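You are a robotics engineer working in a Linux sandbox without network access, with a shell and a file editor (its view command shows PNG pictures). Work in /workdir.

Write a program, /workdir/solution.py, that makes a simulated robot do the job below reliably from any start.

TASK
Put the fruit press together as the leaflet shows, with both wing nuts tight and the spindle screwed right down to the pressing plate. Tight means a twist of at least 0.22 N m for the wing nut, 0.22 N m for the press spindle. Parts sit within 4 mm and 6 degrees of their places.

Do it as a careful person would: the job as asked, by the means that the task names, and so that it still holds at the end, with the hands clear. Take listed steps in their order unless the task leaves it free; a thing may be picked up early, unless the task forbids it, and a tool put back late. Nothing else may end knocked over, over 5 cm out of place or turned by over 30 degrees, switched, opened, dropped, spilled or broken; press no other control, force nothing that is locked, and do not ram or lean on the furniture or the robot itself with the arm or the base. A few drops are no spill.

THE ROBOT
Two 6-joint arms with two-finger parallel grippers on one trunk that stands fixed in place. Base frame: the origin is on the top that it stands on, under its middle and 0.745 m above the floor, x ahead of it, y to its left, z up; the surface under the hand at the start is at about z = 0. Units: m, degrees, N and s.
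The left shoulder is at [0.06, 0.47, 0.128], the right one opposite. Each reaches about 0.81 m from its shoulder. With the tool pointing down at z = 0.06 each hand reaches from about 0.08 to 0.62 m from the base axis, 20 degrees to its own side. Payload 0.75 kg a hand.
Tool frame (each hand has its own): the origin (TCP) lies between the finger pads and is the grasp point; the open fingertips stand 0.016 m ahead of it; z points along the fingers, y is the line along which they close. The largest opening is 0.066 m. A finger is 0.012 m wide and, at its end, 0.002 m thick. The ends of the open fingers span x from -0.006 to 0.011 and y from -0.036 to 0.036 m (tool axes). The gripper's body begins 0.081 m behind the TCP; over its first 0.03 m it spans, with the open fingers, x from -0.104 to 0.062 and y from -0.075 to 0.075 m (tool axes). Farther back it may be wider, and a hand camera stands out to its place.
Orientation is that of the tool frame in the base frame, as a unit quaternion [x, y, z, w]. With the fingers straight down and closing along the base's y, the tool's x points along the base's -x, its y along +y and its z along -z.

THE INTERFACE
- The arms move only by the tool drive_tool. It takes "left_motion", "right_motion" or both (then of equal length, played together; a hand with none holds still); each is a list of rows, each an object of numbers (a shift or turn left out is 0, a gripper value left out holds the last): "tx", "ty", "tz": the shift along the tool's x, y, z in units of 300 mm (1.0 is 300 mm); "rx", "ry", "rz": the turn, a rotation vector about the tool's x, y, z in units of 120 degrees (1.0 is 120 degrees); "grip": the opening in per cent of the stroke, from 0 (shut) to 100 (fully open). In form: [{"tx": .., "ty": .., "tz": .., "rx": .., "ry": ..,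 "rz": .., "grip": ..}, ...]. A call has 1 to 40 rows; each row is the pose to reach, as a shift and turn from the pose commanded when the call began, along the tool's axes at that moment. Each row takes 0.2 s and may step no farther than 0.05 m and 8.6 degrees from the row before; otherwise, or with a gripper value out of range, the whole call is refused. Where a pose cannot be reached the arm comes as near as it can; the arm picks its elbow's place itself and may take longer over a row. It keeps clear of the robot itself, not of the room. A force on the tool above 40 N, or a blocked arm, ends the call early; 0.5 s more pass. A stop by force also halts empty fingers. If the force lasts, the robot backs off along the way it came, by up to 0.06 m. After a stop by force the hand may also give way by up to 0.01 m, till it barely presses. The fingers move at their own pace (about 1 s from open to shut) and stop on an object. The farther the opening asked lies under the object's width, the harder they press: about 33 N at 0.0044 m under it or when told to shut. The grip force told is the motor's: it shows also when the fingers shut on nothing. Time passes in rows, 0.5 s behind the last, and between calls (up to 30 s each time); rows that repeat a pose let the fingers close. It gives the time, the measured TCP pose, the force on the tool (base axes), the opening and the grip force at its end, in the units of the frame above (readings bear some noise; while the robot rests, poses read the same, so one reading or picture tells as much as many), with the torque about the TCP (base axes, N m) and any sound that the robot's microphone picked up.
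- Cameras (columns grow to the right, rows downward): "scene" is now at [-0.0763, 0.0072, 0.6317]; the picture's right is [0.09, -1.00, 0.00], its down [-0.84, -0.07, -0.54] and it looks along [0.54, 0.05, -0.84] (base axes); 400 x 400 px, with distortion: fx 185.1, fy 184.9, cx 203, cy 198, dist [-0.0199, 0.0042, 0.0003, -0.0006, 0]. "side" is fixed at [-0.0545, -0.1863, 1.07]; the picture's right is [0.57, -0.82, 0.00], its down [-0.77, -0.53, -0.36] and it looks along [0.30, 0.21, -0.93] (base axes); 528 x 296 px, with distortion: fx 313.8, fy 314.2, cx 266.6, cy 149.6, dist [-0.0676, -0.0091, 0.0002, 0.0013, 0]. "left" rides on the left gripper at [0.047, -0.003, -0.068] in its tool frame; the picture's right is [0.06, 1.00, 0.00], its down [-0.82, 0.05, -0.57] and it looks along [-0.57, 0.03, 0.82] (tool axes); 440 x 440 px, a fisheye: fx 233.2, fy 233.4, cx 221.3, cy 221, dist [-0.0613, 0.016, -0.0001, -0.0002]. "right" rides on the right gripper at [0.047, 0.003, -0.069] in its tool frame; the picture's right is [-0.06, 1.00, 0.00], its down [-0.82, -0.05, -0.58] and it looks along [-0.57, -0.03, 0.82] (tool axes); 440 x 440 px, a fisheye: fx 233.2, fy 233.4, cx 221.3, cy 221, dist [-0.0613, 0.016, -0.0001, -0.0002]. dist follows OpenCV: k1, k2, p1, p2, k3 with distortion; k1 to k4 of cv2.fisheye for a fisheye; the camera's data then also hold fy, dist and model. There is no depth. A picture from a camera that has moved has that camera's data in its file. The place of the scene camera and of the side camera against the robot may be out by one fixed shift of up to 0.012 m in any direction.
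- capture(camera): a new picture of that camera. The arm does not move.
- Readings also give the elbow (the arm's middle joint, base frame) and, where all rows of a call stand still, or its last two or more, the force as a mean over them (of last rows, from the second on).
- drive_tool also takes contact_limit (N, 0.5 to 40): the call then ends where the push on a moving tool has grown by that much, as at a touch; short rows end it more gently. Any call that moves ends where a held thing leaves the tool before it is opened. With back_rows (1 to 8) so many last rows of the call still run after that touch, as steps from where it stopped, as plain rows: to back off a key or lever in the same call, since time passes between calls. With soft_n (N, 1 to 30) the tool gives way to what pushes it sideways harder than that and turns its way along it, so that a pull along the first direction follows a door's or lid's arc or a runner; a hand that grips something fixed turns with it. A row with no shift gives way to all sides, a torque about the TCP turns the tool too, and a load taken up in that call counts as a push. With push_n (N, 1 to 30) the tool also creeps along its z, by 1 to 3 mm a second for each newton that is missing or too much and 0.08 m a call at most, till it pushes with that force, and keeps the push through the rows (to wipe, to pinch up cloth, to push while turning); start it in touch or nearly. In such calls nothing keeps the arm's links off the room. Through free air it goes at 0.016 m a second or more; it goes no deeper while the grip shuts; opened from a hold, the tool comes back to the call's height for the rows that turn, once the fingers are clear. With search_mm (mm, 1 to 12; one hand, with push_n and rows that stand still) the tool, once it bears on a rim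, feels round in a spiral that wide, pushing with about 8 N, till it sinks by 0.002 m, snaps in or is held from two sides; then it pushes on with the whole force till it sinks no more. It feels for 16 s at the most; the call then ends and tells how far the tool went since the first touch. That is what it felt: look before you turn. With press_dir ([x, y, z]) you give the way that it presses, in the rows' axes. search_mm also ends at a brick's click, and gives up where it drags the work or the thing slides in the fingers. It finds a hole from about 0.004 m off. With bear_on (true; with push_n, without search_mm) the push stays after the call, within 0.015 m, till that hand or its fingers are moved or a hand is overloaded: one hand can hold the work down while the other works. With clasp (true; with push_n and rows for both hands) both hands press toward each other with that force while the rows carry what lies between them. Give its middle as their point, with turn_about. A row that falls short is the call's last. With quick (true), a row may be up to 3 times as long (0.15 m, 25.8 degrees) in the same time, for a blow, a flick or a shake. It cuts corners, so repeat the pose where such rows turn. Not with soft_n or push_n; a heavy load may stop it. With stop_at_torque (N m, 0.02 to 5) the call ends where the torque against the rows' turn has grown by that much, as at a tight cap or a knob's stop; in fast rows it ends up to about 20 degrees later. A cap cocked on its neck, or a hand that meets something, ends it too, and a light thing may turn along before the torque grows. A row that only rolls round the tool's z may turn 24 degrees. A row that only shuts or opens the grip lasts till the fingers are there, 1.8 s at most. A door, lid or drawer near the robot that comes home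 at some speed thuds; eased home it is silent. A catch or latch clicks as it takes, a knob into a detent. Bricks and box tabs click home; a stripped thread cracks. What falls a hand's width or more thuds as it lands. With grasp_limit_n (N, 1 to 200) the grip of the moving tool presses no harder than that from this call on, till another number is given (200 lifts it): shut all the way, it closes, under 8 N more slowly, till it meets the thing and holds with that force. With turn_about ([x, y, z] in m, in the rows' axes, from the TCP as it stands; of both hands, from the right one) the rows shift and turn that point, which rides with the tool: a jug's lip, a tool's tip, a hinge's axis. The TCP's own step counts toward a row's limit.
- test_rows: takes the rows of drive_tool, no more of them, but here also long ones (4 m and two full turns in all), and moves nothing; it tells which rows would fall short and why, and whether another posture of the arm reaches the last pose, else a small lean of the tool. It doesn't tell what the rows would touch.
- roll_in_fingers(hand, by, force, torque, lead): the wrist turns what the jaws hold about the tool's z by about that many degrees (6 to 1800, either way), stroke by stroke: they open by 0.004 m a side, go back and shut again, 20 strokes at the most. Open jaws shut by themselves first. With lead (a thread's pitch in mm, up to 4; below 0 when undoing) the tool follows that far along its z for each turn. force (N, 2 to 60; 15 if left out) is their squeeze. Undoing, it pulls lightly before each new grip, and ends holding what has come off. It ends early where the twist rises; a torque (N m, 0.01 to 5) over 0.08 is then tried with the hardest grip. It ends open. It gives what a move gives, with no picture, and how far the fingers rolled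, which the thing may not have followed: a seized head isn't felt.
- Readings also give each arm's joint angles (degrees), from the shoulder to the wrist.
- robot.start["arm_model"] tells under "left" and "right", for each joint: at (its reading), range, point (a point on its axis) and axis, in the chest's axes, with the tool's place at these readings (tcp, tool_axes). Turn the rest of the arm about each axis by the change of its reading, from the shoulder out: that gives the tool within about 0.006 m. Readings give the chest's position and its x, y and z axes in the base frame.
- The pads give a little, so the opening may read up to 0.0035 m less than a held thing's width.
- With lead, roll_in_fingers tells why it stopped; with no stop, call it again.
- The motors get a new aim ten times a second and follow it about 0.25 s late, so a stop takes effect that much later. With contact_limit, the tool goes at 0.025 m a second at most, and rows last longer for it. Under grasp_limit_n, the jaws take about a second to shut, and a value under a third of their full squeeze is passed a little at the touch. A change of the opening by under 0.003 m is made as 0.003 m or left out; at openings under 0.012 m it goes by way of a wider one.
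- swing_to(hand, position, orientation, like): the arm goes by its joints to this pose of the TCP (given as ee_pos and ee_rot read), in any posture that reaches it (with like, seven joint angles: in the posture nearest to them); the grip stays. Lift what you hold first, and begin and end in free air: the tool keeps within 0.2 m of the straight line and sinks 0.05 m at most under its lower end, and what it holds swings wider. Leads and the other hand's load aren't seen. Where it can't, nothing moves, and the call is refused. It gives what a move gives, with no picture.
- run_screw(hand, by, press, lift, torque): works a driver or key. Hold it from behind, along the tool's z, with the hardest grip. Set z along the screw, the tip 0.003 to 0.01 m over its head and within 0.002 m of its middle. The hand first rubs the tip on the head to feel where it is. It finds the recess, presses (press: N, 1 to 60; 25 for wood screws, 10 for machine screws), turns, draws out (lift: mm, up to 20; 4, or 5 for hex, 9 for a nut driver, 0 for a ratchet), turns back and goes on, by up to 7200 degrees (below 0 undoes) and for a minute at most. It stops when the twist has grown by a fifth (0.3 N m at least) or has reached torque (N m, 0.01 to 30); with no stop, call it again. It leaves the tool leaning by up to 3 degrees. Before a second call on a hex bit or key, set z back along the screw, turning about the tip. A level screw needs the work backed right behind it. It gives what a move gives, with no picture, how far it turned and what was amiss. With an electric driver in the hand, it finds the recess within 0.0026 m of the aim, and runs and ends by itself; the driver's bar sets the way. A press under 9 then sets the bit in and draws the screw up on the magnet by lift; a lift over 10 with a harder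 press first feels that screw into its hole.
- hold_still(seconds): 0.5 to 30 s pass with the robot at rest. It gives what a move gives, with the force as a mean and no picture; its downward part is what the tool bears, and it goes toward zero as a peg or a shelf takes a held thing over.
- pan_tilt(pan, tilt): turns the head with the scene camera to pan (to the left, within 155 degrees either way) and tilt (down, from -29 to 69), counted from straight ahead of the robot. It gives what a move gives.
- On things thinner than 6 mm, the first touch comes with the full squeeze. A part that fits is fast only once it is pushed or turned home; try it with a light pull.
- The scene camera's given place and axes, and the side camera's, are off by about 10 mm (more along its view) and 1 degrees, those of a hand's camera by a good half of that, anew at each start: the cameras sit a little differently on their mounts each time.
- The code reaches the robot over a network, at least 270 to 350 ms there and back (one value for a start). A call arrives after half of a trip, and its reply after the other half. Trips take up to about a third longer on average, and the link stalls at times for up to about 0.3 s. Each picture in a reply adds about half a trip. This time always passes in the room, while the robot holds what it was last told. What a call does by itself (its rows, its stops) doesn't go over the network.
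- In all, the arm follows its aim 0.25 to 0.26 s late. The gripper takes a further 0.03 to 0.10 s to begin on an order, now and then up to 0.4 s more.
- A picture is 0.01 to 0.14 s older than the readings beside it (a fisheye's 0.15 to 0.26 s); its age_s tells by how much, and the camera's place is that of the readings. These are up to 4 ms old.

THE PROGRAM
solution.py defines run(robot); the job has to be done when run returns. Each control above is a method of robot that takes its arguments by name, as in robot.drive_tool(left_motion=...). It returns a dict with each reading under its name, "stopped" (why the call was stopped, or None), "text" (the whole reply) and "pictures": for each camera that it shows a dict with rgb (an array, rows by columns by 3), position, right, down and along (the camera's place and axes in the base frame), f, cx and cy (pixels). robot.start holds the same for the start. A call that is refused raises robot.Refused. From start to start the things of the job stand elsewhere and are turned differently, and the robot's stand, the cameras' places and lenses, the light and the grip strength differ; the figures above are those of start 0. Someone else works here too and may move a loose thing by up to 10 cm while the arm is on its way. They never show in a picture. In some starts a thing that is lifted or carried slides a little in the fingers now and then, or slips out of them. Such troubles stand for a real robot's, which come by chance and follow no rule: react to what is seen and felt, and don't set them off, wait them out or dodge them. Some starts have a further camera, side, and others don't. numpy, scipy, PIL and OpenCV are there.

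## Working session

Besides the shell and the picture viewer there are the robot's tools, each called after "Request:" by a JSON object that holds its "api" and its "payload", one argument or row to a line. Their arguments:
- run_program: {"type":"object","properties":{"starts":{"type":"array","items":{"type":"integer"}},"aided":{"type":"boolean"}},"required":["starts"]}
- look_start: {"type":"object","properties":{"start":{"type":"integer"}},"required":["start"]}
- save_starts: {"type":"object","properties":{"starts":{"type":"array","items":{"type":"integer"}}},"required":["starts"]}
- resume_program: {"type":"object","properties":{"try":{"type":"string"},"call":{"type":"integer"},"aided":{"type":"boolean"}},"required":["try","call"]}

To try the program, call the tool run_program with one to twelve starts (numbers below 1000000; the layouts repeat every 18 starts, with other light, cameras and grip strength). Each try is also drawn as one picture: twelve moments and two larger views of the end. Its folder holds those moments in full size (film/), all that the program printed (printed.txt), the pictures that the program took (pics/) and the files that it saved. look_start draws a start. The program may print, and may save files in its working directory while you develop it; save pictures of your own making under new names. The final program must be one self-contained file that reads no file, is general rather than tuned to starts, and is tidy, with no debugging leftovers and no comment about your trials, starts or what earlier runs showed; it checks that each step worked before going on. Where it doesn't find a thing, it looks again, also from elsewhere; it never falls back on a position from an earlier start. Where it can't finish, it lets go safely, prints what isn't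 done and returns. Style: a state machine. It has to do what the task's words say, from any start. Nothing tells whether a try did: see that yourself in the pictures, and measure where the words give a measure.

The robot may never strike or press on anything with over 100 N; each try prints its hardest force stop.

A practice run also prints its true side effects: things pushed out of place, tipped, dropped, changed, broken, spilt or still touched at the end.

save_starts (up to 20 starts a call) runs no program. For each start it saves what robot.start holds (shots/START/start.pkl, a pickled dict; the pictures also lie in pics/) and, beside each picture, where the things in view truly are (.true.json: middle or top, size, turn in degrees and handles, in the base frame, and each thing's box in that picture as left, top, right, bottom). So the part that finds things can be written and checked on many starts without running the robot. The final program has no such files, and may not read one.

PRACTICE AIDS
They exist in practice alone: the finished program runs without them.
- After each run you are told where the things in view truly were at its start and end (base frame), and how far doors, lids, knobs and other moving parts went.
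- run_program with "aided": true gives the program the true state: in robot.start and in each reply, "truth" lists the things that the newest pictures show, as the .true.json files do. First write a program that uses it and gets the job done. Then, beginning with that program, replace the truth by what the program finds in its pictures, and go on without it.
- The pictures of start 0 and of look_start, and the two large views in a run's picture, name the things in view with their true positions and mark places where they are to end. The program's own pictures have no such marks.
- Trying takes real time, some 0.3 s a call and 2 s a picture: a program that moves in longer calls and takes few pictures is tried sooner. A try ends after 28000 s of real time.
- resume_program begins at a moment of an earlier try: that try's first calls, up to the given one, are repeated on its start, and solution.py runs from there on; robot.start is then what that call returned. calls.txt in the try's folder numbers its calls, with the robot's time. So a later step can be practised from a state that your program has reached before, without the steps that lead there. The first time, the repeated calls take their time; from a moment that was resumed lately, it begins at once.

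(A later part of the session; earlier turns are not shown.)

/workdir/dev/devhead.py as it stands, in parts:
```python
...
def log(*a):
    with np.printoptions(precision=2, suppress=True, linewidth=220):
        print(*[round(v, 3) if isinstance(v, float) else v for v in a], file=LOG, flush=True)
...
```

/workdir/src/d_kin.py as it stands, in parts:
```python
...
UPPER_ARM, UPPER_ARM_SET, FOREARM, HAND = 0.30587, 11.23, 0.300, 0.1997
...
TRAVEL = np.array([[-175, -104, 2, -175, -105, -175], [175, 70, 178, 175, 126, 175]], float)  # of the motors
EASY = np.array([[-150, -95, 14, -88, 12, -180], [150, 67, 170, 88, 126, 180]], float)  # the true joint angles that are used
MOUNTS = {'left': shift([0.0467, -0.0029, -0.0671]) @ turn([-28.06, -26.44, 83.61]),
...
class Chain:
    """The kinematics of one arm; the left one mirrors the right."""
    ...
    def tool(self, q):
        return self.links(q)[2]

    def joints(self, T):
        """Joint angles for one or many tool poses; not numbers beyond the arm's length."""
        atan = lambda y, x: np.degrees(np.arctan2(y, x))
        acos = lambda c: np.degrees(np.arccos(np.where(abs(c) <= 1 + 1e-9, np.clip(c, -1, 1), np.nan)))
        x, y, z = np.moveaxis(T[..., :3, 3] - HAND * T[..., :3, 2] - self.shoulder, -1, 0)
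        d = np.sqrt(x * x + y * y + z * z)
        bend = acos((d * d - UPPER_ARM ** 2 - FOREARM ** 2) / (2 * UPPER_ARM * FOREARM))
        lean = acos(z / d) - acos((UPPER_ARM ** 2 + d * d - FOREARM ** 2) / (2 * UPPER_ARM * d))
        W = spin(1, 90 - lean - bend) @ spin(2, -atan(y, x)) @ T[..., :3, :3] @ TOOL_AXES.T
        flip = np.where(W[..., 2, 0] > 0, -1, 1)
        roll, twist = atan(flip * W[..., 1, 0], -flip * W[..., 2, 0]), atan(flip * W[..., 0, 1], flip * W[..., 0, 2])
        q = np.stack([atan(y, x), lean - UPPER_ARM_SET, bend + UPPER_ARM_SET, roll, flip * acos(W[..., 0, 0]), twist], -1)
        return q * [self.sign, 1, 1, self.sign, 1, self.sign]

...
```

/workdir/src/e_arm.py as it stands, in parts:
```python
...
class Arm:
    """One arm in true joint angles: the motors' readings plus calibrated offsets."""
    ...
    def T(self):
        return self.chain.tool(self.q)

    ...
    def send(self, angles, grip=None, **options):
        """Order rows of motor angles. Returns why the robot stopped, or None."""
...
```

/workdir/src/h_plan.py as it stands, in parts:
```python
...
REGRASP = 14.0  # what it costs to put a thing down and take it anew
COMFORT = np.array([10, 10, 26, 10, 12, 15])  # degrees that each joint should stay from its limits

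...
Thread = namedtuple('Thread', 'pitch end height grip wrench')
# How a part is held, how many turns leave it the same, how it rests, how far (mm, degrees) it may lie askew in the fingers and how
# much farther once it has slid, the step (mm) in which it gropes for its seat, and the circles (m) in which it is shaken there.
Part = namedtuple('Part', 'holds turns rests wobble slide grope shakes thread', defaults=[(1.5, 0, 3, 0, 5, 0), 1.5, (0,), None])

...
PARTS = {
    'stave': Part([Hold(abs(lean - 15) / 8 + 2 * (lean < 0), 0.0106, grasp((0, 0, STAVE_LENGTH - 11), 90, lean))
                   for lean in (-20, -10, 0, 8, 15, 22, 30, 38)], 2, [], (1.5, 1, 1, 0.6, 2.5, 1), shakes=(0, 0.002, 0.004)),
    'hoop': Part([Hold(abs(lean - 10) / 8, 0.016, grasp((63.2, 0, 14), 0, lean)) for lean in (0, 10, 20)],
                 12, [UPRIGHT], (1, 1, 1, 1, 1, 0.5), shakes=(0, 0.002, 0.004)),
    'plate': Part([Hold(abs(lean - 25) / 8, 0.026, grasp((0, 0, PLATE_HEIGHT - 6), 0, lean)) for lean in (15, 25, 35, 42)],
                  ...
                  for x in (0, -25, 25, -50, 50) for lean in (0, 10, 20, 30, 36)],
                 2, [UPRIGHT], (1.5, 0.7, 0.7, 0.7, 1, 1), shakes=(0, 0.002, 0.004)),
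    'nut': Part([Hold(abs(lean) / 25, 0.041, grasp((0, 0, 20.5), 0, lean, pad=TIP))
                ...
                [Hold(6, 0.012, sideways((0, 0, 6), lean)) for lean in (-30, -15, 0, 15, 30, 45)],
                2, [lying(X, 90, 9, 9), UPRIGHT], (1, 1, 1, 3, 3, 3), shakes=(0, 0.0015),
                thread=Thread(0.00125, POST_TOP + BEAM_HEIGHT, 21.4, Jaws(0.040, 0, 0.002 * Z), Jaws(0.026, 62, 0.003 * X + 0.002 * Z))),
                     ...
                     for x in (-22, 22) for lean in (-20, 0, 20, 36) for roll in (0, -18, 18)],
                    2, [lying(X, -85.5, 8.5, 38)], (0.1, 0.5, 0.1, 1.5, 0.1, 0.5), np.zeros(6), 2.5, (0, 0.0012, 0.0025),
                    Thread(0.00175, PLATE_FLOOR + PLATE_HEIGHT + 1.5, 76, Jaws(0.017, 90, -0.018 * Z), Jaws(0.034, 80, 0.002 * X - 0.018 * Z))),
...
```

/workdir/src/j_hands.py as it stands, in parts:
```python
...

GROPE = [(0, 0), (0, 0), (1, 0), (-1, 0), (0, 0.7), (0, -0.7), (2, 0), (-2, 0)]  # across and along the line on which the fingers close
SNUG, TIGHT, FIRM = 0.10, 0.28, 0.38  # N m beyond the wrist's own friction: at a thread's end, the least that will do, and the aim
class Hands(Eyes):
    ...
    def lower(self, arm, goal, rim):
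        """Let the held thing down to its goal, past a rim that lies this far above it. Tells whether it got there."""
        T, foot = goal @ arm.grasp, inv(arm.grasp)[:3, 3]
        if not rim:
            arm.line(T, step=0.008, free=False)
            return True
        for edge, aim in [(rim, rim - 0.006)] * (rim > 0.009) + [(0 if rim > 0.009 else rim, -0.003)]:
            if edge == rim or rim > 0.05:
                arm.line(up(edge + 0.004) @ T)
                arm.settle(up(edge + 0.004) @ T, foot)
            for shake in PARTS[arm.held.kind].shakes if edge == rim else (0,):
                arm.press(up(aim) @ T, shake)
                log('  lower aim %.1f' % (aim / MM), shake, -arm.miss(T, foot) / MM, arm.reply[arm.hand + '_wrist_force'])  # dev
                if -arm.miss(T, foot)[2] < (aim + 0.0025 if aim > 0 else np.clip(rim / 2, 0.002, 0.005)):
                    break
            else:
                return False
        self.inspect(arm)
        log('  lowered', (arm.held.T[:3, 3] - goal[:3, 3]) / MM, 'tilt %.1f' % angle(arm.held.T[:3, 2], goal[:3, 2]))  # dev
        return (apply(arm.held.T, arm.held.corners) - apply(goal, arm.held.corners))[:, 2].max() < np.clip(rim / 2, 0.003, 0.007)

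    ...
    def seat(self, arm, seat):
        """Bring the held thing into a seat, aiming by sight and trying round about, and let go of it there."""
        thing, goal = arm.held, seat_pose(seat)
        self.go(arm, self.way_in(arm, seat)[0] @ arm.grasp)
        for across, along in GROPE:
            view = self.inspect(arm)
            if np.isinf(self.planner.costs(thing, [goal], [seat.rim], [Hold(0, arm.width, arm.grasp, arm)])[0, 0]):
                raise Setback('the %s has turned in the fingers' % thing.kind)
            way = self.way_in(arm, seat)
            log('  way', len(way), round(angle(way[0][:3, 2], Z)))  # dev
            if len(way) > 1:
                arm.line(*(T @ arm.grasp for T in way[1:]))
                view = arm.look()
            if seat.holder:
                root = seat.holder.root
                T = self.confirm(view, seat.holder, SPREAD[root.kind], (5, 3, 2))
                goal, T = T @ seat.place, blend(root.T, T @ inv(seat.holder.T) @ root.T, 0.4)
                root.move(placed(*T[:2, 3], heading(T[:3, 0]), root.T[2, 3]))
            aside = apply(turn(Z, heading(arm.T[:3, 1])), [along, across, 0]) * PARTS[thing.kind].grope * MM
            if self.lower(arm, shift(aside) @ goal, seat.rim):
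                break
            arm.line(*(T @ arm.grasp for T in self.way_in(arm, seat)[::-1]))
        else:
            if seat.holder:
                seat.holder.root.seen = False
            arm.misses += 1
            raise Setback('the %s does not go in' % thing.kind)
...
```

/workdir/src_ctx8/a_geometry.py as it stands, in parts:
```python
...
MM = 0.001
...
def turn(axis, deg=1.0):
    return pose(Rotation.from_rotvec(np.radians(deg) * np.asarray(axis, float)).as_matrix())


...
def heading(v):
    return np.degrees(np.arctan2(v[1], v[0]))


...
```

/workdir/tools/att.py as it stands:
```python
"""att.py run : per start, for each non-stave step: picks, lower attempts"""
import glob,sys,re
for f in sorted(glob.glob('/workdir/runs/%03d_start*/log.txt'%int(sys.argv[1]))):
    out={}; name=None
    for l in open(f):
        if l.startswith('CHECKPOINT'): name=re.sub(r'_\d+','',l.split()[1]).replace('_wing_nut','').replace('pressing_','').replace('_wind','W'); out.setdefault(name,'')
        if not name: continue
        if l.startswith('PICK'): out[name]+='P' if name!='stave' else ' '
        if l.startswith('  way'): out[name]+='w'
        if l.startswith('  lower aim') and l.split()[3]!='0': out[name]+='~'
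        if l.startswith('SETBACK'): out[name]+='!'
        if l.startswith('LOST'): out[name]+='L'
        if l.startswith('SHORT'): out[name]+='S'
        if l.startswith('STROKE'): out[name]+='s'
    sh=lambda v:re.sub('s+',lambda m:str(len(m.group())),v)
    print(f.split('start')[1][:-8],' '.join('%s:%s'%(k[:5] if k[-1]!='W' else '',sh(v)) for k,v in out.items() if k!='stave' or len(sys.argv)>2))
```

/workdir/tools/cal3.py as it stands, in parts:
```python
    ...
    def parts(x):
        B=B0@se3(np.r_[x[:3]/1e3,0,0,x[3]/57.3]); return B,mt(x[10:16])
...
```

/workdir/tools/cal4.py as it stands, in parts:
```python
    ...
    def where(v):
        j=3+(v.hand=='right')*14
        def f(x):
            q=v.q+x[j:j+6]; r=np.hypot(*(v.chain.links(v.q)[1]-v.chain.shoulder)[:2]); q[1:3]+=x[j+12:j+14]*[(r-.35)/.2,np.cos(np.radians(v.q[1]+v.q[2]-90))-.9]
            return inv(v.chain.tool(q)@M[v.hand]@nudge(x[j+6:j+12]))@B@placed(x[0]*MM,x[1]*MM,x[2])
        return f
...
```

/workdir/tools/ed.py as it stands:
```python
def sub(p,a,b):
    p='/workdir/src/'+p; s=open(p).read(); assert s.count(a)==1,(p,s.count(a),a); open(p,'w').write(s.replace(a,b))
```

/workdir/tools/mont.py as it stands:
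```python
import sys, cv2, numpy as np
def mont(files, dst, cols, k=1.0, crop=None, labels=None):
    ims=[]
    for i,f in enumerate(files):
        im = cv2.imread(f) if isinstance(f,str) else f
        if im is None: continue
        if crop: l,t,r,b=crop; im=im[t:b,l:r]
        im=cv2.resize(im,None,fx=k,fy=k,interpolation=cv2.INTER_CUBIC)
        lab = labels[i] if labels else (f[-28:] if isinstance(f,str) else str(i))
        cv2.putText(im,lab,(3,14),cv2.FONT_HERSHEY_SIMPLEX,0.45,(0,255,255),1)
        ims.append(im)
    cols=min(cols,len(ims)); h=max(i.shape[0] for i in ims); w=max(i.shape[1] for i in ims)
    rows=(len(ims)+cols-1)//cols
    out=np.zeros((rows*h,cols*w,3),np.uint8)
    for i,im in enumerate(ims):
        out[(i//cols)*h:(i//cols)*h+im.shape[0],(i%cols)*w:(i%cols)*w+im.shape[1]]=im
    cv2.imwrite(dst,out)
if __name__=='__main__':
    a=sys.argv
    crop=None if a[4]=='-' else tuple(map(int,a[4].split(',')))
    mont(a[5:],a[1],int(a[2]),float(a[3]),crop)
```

View /workdir/v/a.png

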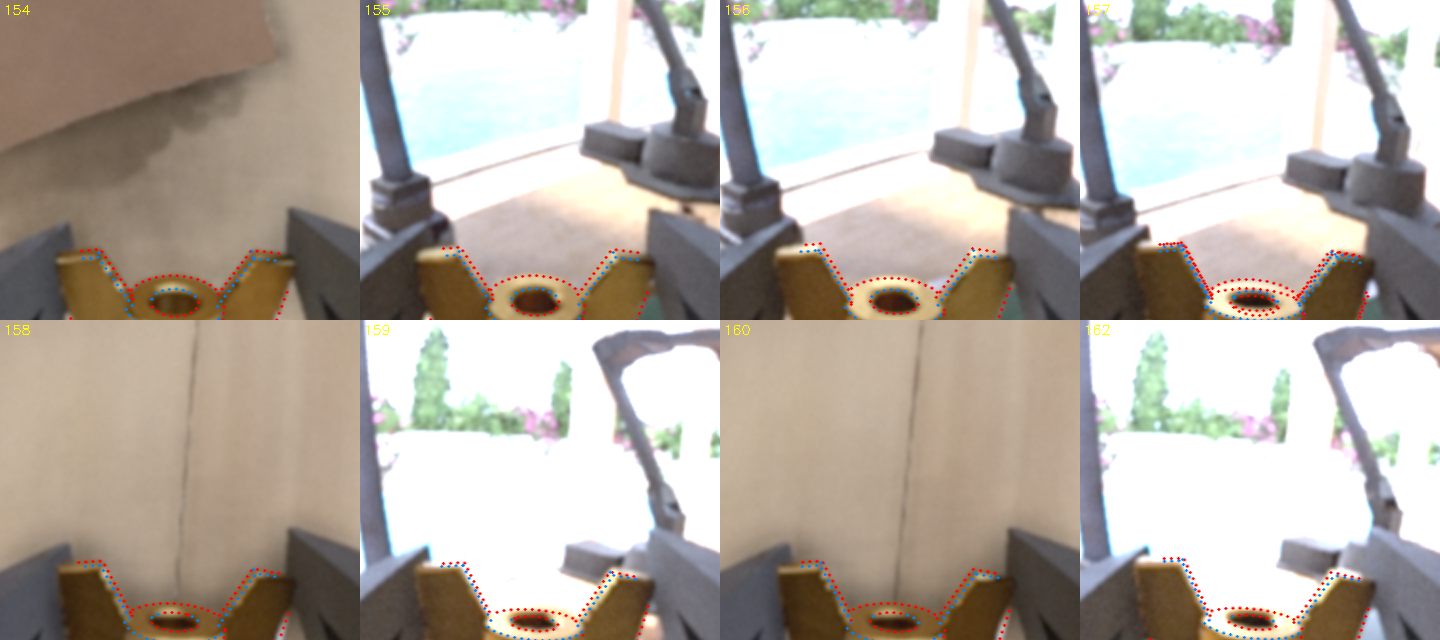

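```bash
cd /workdir/tools; cat > ins6.py <<'E'
from env import *
import re
num=lambda s:[float(x) for x in re.findall(r'-?\d+\.?\d*(?:e-?\d+)?',s)]
want=sys.argv[1]
for f in sorted(sum([glob.glob('/workdir/runs/%03d_start*/log.txt'%int(r)) for r in sys.argv[2:]],[])):
    kind=None; st=int(f.split('start')[1].split('/')[0]); out=''
    for l in open(f):
        if l.startswith('PICK'): hand='left' if ' left ' in l else 'right'; lean=num(l.split('lean')[1])[0]
        if l.startswith('PUT'):
            kind=l.split()[1]; q=np.array(num(l.split('[')[-1])); T=Chain(hand).tool(q); R=turn(Z,heading(T[:3,1]))[:2,:2]; n=-1
            if kind==want and 'goal' in l: out='%d %s lean%4d'%(st,hand[0],lean)
        if not out: continue
        if l.startswith('  way'): n+=1; out+=' |'
        if 'lower aim' in l:
            v=num(l)[2:]; p=R.T@v[:2]+np.array(GROPE[n%8][::-1])*PARTS[want].grope; out+=' (%.1f %.1f %.1f)'%(*p,v[2])
        if l.startswith('PLACED') or l.startswith('SETBACK'):
            v=num(l.split('[')[1]) if l[0]=='P' else [0,0,0,0]; print(out,l[:3],'%.1f %.1f %.1f t%.0f'%(*(R.T@v[:2]),v[2],v[3])); out=''
E
python ins6.py nut 16 17 | cut -c1-200;  python ins6.py hoop 17 | cut -c1-330
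```

```text
10 r lean  78 | (-0.4 -0.2 -0.5) PLA 0.1 1.4 -0.2 t2
10 r lean  90 | (-0.6 -0.2 2.1) (-1.8 -0.6 -0.4) PLA -0.9 0.1 0.1 t0
11 r lean  78 | (-0.4 -0.2 4.5) (2.0 1.0 0.6) PLA 1.2 1.0 0.8 t1
11 r lean  90 | (-0.6 -0.2 4.2) (-0.1 -0.5 3.8) | (-0.5 -0.0 4.1) (0.4 0.8 1.1) PLA 1.2 0.6 0.9 t1
12 r lean  78 | (-0.7 -1.6 0.1) PLA -0.7 -0.5 -0.7 t1
12 r lean -75 | (-1.0 1.1 4.0) (0.6 0.5 1.0) PLA 1.3 0.6 0.6 t1
13 r lean  78 | (-0.1 -0.9 1.5) PLA 0.3 -0.8 1.5 t1
13 r lean -90 | (-0.3 -0.3 4.4) (-0.8 -1.2 1.9) PLA -0.5 0.5 1.8 t1
16 r lean  66 | (1.6 0.3 1.6) PLA -0.0 -0.0 1.2 t2
16 r lean -90 | (0.7 0.8 0.1) PLA 0.7 0.7 0.2 t1
17 r lean  78 | (-0.2 -0.3 4.3) (1.0 0.2 4.1) | (-0.5 0.2 4.5) (0.7 0.1 4.5) | (-0.8 1.0 4.5) (-0.3 1.4 4.6) | (-0.0 -2.3 5.0) (1.6 -2.3 5.0) | (2.5 -0.4 4.5) (2.3 -0.5 4.6) | (-1.0 -0.5 4.0) (0.0 -0.
17 r lean  78 SET 0.0 0.0 0.0 t0
17 r lean  78 | (-0.4 -0.8 3.9) (1.0 0.1 4.2) | (-0.7 -0.7 4.5) (0.0 -0.6 4.6) | (-0.3 1.2 3.9) (0.6 0.8 3.8) | (0.1 -2.2 3.6) (0.9 -1.9 3.8) | (0.6 -0.2 4.0) (2.9 -0.1 4.0) | (-1.6 -0.1 4.0) (-1.0 -0
17 r lean  78 | (0.1 1.4 0.4) PLA 0.1 0.8 0.5 t0
17 r lean -20 | (0.2 -0.8 -0.7) PLA -0.2 -0.9 -2.5 t0
36 l lean  57 | (-0.4 -0.7 2.3) (-0.4 -0.2 2.0) PLA 0.4 0.5 0.5 t0
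36 r lean  78 | (0.3 0.2 1.3) PLA 0.2 1.0 0.4 t0
38 r lean  78 | (-0.3 0.5 2.5) (0.8 0.2 0.2) PLA 1.2 -0.0 -0.0 t1
38 r lean -90 | (2.0 0.0 0.7) PLA 1.5 -0.4 0.1 t2
40 r lean  78 | (0.0 -0.1 4.4) (0.3 1.1 1.5) PLA -0.1 1.5 1.1 t1
40 r lean  90 | (0.1 0.2 -0.1) PLA 0.4 -0.9 -0.2 t0
41 r lean  78 | (0.4 -0.3 3.2) (1.0 0.5 0.5) PLA 1.9 1.5 1.0 t0
41 r lean -90 | (0.2 0.3 4.3) (1.4 1.1 4.4) | (0.4 1.7 3.8) (-0.0 1.2 3.6) SET 0.0 0.0 0.0 t0
41 r lean -90 SET 0.0 0.0 0.0 t0
41 r lean -90 | (0.4 -0.2 4.6) (0.6 -1.9 0.6) PLA 0.3 -2.4 1.0 t1
42 r lean  78 | (-1.2 -0.8 4.8) (0.1 1.8 1.2) PLA -0.3 1.2 1.2 t2
42 r lean  90 | (-0.6 1.7 1.5) PLA -1.0 1.6 1.1 t0
43 r lean  78 | (0.2 -0.9 4.8) (-0.1 -0.3 4.8) | (-0.8 -1.2 4.7) (-0.2 -0.8 4.6) | (0.2 0.8 2.7) (0.1 1.8 2.0) PLA -0.3 1.6 0.5 t0
43 r lean  90 | (0.7 1.4 0.1) PLA 0.6 0.6 0.0 t0
44 r lean  78 | (-0.4 -0.1 4.2) (1.1 0.8 1.1) PLA 0.2 0.7 0.8 t0
44 r lean -90 | (0.1 -0.5 -0.6) PLA -0.3 0.2 -1.2 t1
46 r lean  78 | (0.1 -1.1 3.0) (0.9 -0.5 0.3) PLA 0.8 0.5 0.5 t1
46 r lean  90 | (-0.6 0.2 -0.3) PLA 0.0 0.3 0.4 t1
36 l lean  10 | (0.6 -0.3 4.4) (-0.8 -0.4 -0.1) PLA -1.2 -0.4 -0.7 t0
38 l lean  20 | (0.2 -0.4 5.5) (0.9 -1.1 0.5) PLA 1.0 -1.2 -0.1 t0
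40 l lean  10 | (0.4 -0.1 5.8) (-0.9 -0.7 0.7) PLA -0.1 -1.7 -0.3 t0
41 l lean  10 | (-1.0 1.9 4.0) (-3.1 2.6 4.0) | (0.8 -2.1 4.4) (-3.0 -0.5 4.8) | (-0.4 3.0 6.1) (-1.1 3.1 4.5) | (-1.3 -0.3 4.0) (-2.8 0.3 4.5) | (0.0 1.1 6.2) (-1.3 0.9 3.7) PLA -0.6 1.0 -0.2 t0
42 l lean  10 | (0.1 -0.5 9.2) (0.1 1.0 1.3) (-1.5 1.2 -0.5) PLA -1.3 0.7 -0.9 t0
43 l lean  10 | (-0.2 -0.3 6.3) (-0.4 0.0 0.4) PLA -0.9 0.3 -0.2 t0
44 l lean  10 | (0.4 0.9 4.3) (-0.8 0.6 1.6) PLA -0.3 0.5 -0.0 t0
46 l lean  10 | (0.1 -0.0 5.9) (-0.9 -0.2 -0.4) PLA -0.9 -0.1 -0.8 t0
```

```bash
cd /workdir; awk '/CHECKPOINT hoop/{p=1} p&&/gripped|lower|fit|PLACED/{print} /PLACED hoop/{exit}' runs/017_start41/log.txt | cut -c1-110 | uniq | head -34
```

```text
  fit 109 hoop 0.68 n347 [ 1.54 -0.77  0.13] [-0.01  0.13  0.  ]
  gripped 14.6 27.2 [-1.84 -2.2   2.08]
  fit 110 hoop 0.51 n190 [1.01 0.   0.56] [ 1.79 -0.87  0.23]
  fit 110 hoop 0.51 n192 [ 1.19 -0.03  0.68] [ 1.79 -1.2   0.  ]
  fit 111 hoop 0.64 n204 [ 0.41  0.49 -0.93] [-2.05  2.19  0.3 ]
  fit 111 hoop 0.63 n188 [ 0.81  0.66 -1.45] [-0.1   2.54  0.05]
  fit 111 base 0.47 n225 [ 0.   -0.09  0.2 ] [-0.   -0.01 -0.2 ]
  lower aim 5.0 0 [-1.58 -1.49  4.03] [1.4, -2.8, 4.8]
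  lower aim -3.0 0 [-1.67 -3.66  3.97] [-0.1, -5.6, 10.0]
  fit 112 hoop 0.68 n193 [-0.17 -0.02 -0.16] [ 0.03 -0.18 -0.01]
  fit 112 hoop 0.68 n196 [-0.23 -0.03 -0.18] [ 0.03 -0.25  0.03]
  lowered [-1.49 -3.64  4.19] tilt 1.1
  fit 113 hoop 0.64 n203 [-0.27  0.04 -0.03] [-0.02 -0.18 -0.03]
  fit 113 hoop 0.64 n203 [-0.33  0.04 -0.03] [-0.01 -0.23  0.01]
  fit 113 base 0.48 n228 [ 0.07 -0.19  0.17] [-0.01 -0.01 -0.04]
  lower aim 5.0 0 [1.81 1.36 4.4 ] [-2.4, 1.6, 2.3]
  lower aim -3.0 0 [ 1.31 -2.78  4.84] [1.6, -4.2, 10.8]
  fit 114 hoop 0.69 n194 [ 0.21 -0.06  0.06] [ 0.01 -0.04  0.11]
  fit 114 hoop 0.69 n195 [ 0.26 -0.07  0.04] [ 0.   -0.06  0.07]
  lowered [ 1.03 -2.9   4.73] tilt 1.1
  fit 115 hoop 0.64 n204 [-0.07  0.02  0.  ] [-0.12  0.09  0.05]
  fit 115 hoop 0.64 n205 [-0.08  0.02  0.01] [-0.1   0.11  0.06]
  fit 115 base 0.47 n236 [-0.35 -0.21  0.01] [-0.   0.  -0.1]
  lower aim 5.0 0 [-1.34 -0.82  6.07] [1.5, -2.3, 2.6]
  lower aim -3.0 0 [-1.24 -1.43  4.45] [1.0, -4.4, 7.6]
  fit 116 hoop 0.69 n192 [-0.24 -0.08  0.07] [ 0.39 -0.73 -0.03]
  fit 116 hoop 0.68 n193 [-0.33 -0.08  0.05] [ 0.38 -0.85  0.04]
  lowered [-0.86 -1.48  4.81] tilt 1.6
  fit 117 hoop 0.63 n201 [ 0.04  0.   -0.08] [ 0.01 -0.03  0.08]
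  fit 117 hoop 0.63 n202 [ 0.07  0.   -0.09] [ 0.01 -0.05  0.06]
  fit 117 base 0.50 n244 [-0.2   0.04  0.2 ] [-0.01 -0.01 -0.07]
  lower aim 5.0 0 [-0.79 -1.56  3.97] [2.7, -4.8, 2.4]
  lower aim -3.0 0 [-1.   -3.13  4.52] [1.3, -5.1, 10.3]
  fit 118 hoop 0.68 n192 [0.02 0.03 0.05] [0.07 0.04 0.06]
```

```bash
cd /workdir/tools; python ins6.py beam 17 | cut -c1-150;  python ins6.py spindle 16 17 | cut -c1-190; cd ..; for s in 36 38 41 42 43 44 46; do grep -B3 "^TIGHT" runs/017_start$s/log.txt | grep -E "TIGHT" | awk '{printf "%s ", $NF}' | tr -d ']'; echo -n " loads: "; grep -B5 "^TIGHT" runs/017_start$s/log.txt | grep -E "tighten|TIGHT" | awk '/tighten/{l=$6} /TIGHT/{printf "%s ", l}'; echo; done
```

```text
36 r lean  30 | (-0.4 -0.3 19.4) (0.0 -0.3 1.1) PLA -0.1 -0.1 1.3 t0
38 r lean  30 | (-0.7 0.1 17.8) (-0.1 0.0 0.4) PLA 0.6 1.3 0.6 t1
40 r lean  10 | (0.6 0.1 21.5) (0.7 -0.0 15.1) (0.5 -0.2 0.8) PLA -0.3 0.1 1.1 t0
41 r lean  30 | (-1.3 -0.5 19.7) (-1.3 -0.8 0.7) PLA -1.2 -0.2 1.0 t0
42 r lean  30 | (0.9 -1.5 23.4) (-0.0 -0.1 14.9) (-0.5 -1.1 0.5) PLA -0.1 -0.4 0.7 t1
43 r lean  30 | (-0.3 1.7 13.8) (-0.0 1.0 0.8) PLA -0.4 1.5 0.6 t0
44 r lean  30 | (-1.2 0.6 16.7) (0.2 0.1 0.6) PLA 0.1 1.0 0.7 t0
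46 r lean  30 | (-0.3 -0.3 17.1) (0.1 -0.5 0.3) PLA 0.3 0.5 0.7 t1
11 r lean -90 | (0.0 -0.5 7.1) (0.6 0.5 0.7) PLA -0.6 1.2 0.5 t1
12 r lean -90 | (-0.5 0.5 10.7) (0.1 0.1 5.7) (-1.1 0.4 0.9) PLA -0.6 0.2 -0.4 t1
13 r lean  60 | (1.0 -1.1 12.3) (1.3 -1.3 12.3) | (0.5 -0.8 12.6) (0.3 -0.9 12.6) | (0.5 2.0 13.0) (0.4 1.2 12.9) | (0.9 -4.9 12.2) (-2.0 -3.6 5.6) (-1.8 -4.0 -0.1) SET 0.0 0.0 0.0 t0
16 r lean  53 | (0.2 -0.7 12.2) (-0.2 0.3 6.5) (0.8 -0.2 1.0) PLA -0.9 0.2 0.6 t0
17 r lean  90 | (0.1 -0.3 5.5) (-0.3 -1.5 0.1) PLA -0.4 -0.8 -0.1 t0
36 r lean  72 | (0.5 -0.8 8.9) (0.2 -0.7 0.2) PLA 0.1 -0.7 0.5 t0
38 r lean  90 | (-1.2 0.5 7.1) (-0.5 0.6 -0.3) PLA 0.9 -0.2 -0.4 t1
40 r lean  90 | (0.9 0.2 10.9) (0.9 0.6 7.3) (-0.2 0.0 1.1) PLA 1.3 -0.1 0.2 t1
41 r lean -90 | (1.6 -0.6 8.1) (1.4 -0.6 0.3) PLA 0.4 -0.5 0.7 t1
42 r lean -90 | (-0.3 0.5 12.9) (0.4 1.3 13.0) (-0.5 0.9 13.0) | (1.5 -1.0 7.2) (1.4 -0.3 0.3) PLA 0.7 0.4 0.3 t1
43 r lean  70 | (-0.9 0.3 12.8) (0.9 1.3 8.8) (0.3 1.1 0.5) PLA -1.3 0.4 0.4 t0
44 r lean  90 | (0.2 -0.2 7.9) (-0.0 -0.7 0.5) PLA 0.0 0.4 -0.5 t0
46 r lean  90 | (0.3 0.8 12.8) (1.3 0.2 6.6) (2.2 1.3 0.2) PLA -0.6 -0.9 0.0 t1
162.97 163.11 139.95  loads: 0.38 0.37 0.35 
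 161.71 139.88  loads: 0.39 0.40 0.37 
163.24 161.94 139.85  loads: 0.41 0.38 0.38 
163.73 161.91 140.01  loads: 0.43 0.40 0.39 
162.98 162.25 140.44  loads: 0.38 0.39 0.41 
163.03 161.69 140.56  loads: 0.38 0.39 0.39 
163.18 161.86 140.09  loads: 0.41 0.38 0.35 
```

```bash
cd /workdir; python - <<'E'
import sys; sys.path.insert(0,'tools')
from ed import sub
sub('d_kin.py','''        flip = np.where(W[..., 2, 0] > 0, -1, 1)
        roll, twist = atan(flip * W[..., 1, 0], -flip * W[..., 2, 0]), atan(flip * W[..., 0, 1], flip * W[..., 0, 2])
        q = np.stack([atan(y, x), lean - UPPER_ARM_SET, bend + UPPER_ARM_SET, roll, flip * acos(W[..., 0, 0]), twist], -1)
''','''        roll, twist = atan(W[..., 1, 0], -W[..., 2, 0]), atan(W[..., 0, 1], W[..., 0, 2])
        q = np.stack([atan(y, x), lean - UPPER_ARM_SET, bend + UPPER_ARM_SET, roll, acos(W[..., 0, 0]), twist], -1)
''')
sub('d_kin.py','[[-150, -95, 14, -88, 12, -180], [150, 67, 170, 88, 126, 180]]','[[-150, -95, 14, -104, 12, -180], [150, 67, 170, 104, 126, 180]]')
sub('h_plan.py','COMFORT = np.array([10, 10, 26, 10, 12, 15])','COMFORT = np.array([10, 10, 26, 26, 13, 15])')
sub('h_plan.py','''# How a part is held, how many turns leave it the same, how it rests, how far (mm, degrees) it may lie askew in the fingers and how
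# much farther once it has slid, the step (mm) in which it gropes for its seat, and the circles (m) in which it is shaken there.
Part = namedtuple('Part', 'holds turns rests wobble slide grope shakes thread', defaults=[(1.5, 0, 3, 0, 5, 0), 1.5, (0,), None])''',
'''# How a part is held, how many turns leave it the same, how it rests, how far (mm, degrees) it may lie askew in the fingers and how much
# farther once it has slid, how far (mm) it is aimed off against the wrist's give, and the circles (m) in which it is shaken on a rim.
Part = namedtuple('Part', 'holds turns rests wobble slide lead shakes thread', defaults=[(1.5, 0, 3, 0, 5, 0), 0, (0, 0.002, 0.004), None])''')
sub('h_plan.py',"(1.5, 1, 1, 0.6, 2.5, 1), shakes=(0, 0.002, 0.004)),","(1.5, 1, 1, 0.6, 2.5, 1), lead=0.8),")
sub('h_plan.py',"(1, 1, 1, 1, 1, 0.5), shakes=(0, 0.002, 0.004)),","(1, 1, 1, 1, 1, 0.5)),")
sub('h_plan.py',"(1.5, 0.7, 0.7, 0.7, 1, 1), shakes=(0, 0.002, 0.004)),","(1.5, 0.7, 0.7, 0.7, 1, 1)),")
sub('h_plan.py',"(1, 1, 1, 3, 3, 3), shakes=(0, 0.0015),","(1, 1, 1, 3, 3, 3), lead=0.4, shakes=(0, 0.0015, 0.003),")
sub('h_plan.py',"np.zeros(6), 2.5, (0, 0.0012, 0.0025),","np.zeros(6), 0, (0, 0.0015, 0.003),")
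sub('j_hands.py',"GROPE = [(0, 0), (0, 0), (1, 0), (-1, 0), (0, 0.7), (0, -0.7), (2, 0), (-2, 0)]  # across and along","GROPE = [(0, 0), (0, 0), (1.8, 0), (-1.8, 0), (0, 1.5), (0, -1.5), (3.6, 0), (-3.6, 0)]  # mm across and along")
sub('j_hands.py',"[along, across, 0]) * PARTS[thing.kind].grope * MM","[along, across + PARTS[thing.kind].lead, 0]) * MM")
sub('j_hands.py',"np.clip(rim / 2, 0.002, 0.005)","np.clip(0.55 * rim, 0.002, 0.006)")
sub('j_hands.py',"np.clip(rim / 2, 0.003, 0.007)","np.clip(0.72 * rim, 0.003, 0.008)")
sub('j_hands.py',"""arm.grasp, arm)])[0, 0]):
                raise""","""arm.grasp, arm)])[0, 0]):
                arm.misses += 1
                raise""")
E
python tools/build.py; (python tools/dry.py 0 3 5 & python tools/dry.py 8 11 15; wait) 2>&1 | tail; grep -h "SETBACK\|FINISH" v/dry{0,3,5,8,11,15}.txt; cat tools/dr1.py | head -30
```

```text
1838 lines
0 calls 555 clock 723 cpu 18
8 calls 588 clock 776 cpu 27
3 calls 557 clock 735 cpu 18
11 calls 555 clock 730 cpu 17
5 calls 571 clock 748 cpu 19
15 calls 555 clock 740 cpu 17
FINISH [] setbacks 0 clock 722.8
FINISH [] setbacks 0 clock 735.2
FINISH [] setbacks 0 clock 748.4
FINISH [] setbacks 0 clock 776.0
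FINISH [] setbacks 0 clock 730.2
FINISH [] setbacks 0 clock 740.4
from show import *
im=[];lab=[]
for st in (7,14,17,19,20,21):
    S=load(16,st)
    for k,sc in enumerate(load(16,st,'scenes')):
        if (sc['kind']=='stave')==(sys.argv[1]=='s') and sc['shots']:
            v=view_of(S[sc['shots'][0]]); im.append(draw(v,[],.8,(0,0,440,300),raw=True)); lab.append('%d.%d %s z%.0f'%(st,k,sc['kind'],sc['at'][2]*1e3))
mont(im,'/workdir/v/a.png',5,1,labels=lab)
```

```bash
cd /workdir; ls; wc -l src/*.py solution.py
```

```text
dev
old
pics
runs
shots
solution.py
src
src_ctx6
src_ctx7
src_ctx8
start0
tools
v
   179 src/a_geometry.py
    77 src/b_parts.py
   279 src/c_vision.py
    89 src/d_kin.py
   194 src/e_arm.py
   159 src/f_world.py
    64 src/g_survey.py
   181 src/h_plan.py
   138 src/i_eyes.py
   207 src/j_hands.py
   226 src/k_job.py
  1838 solution.py
  3631 total
```

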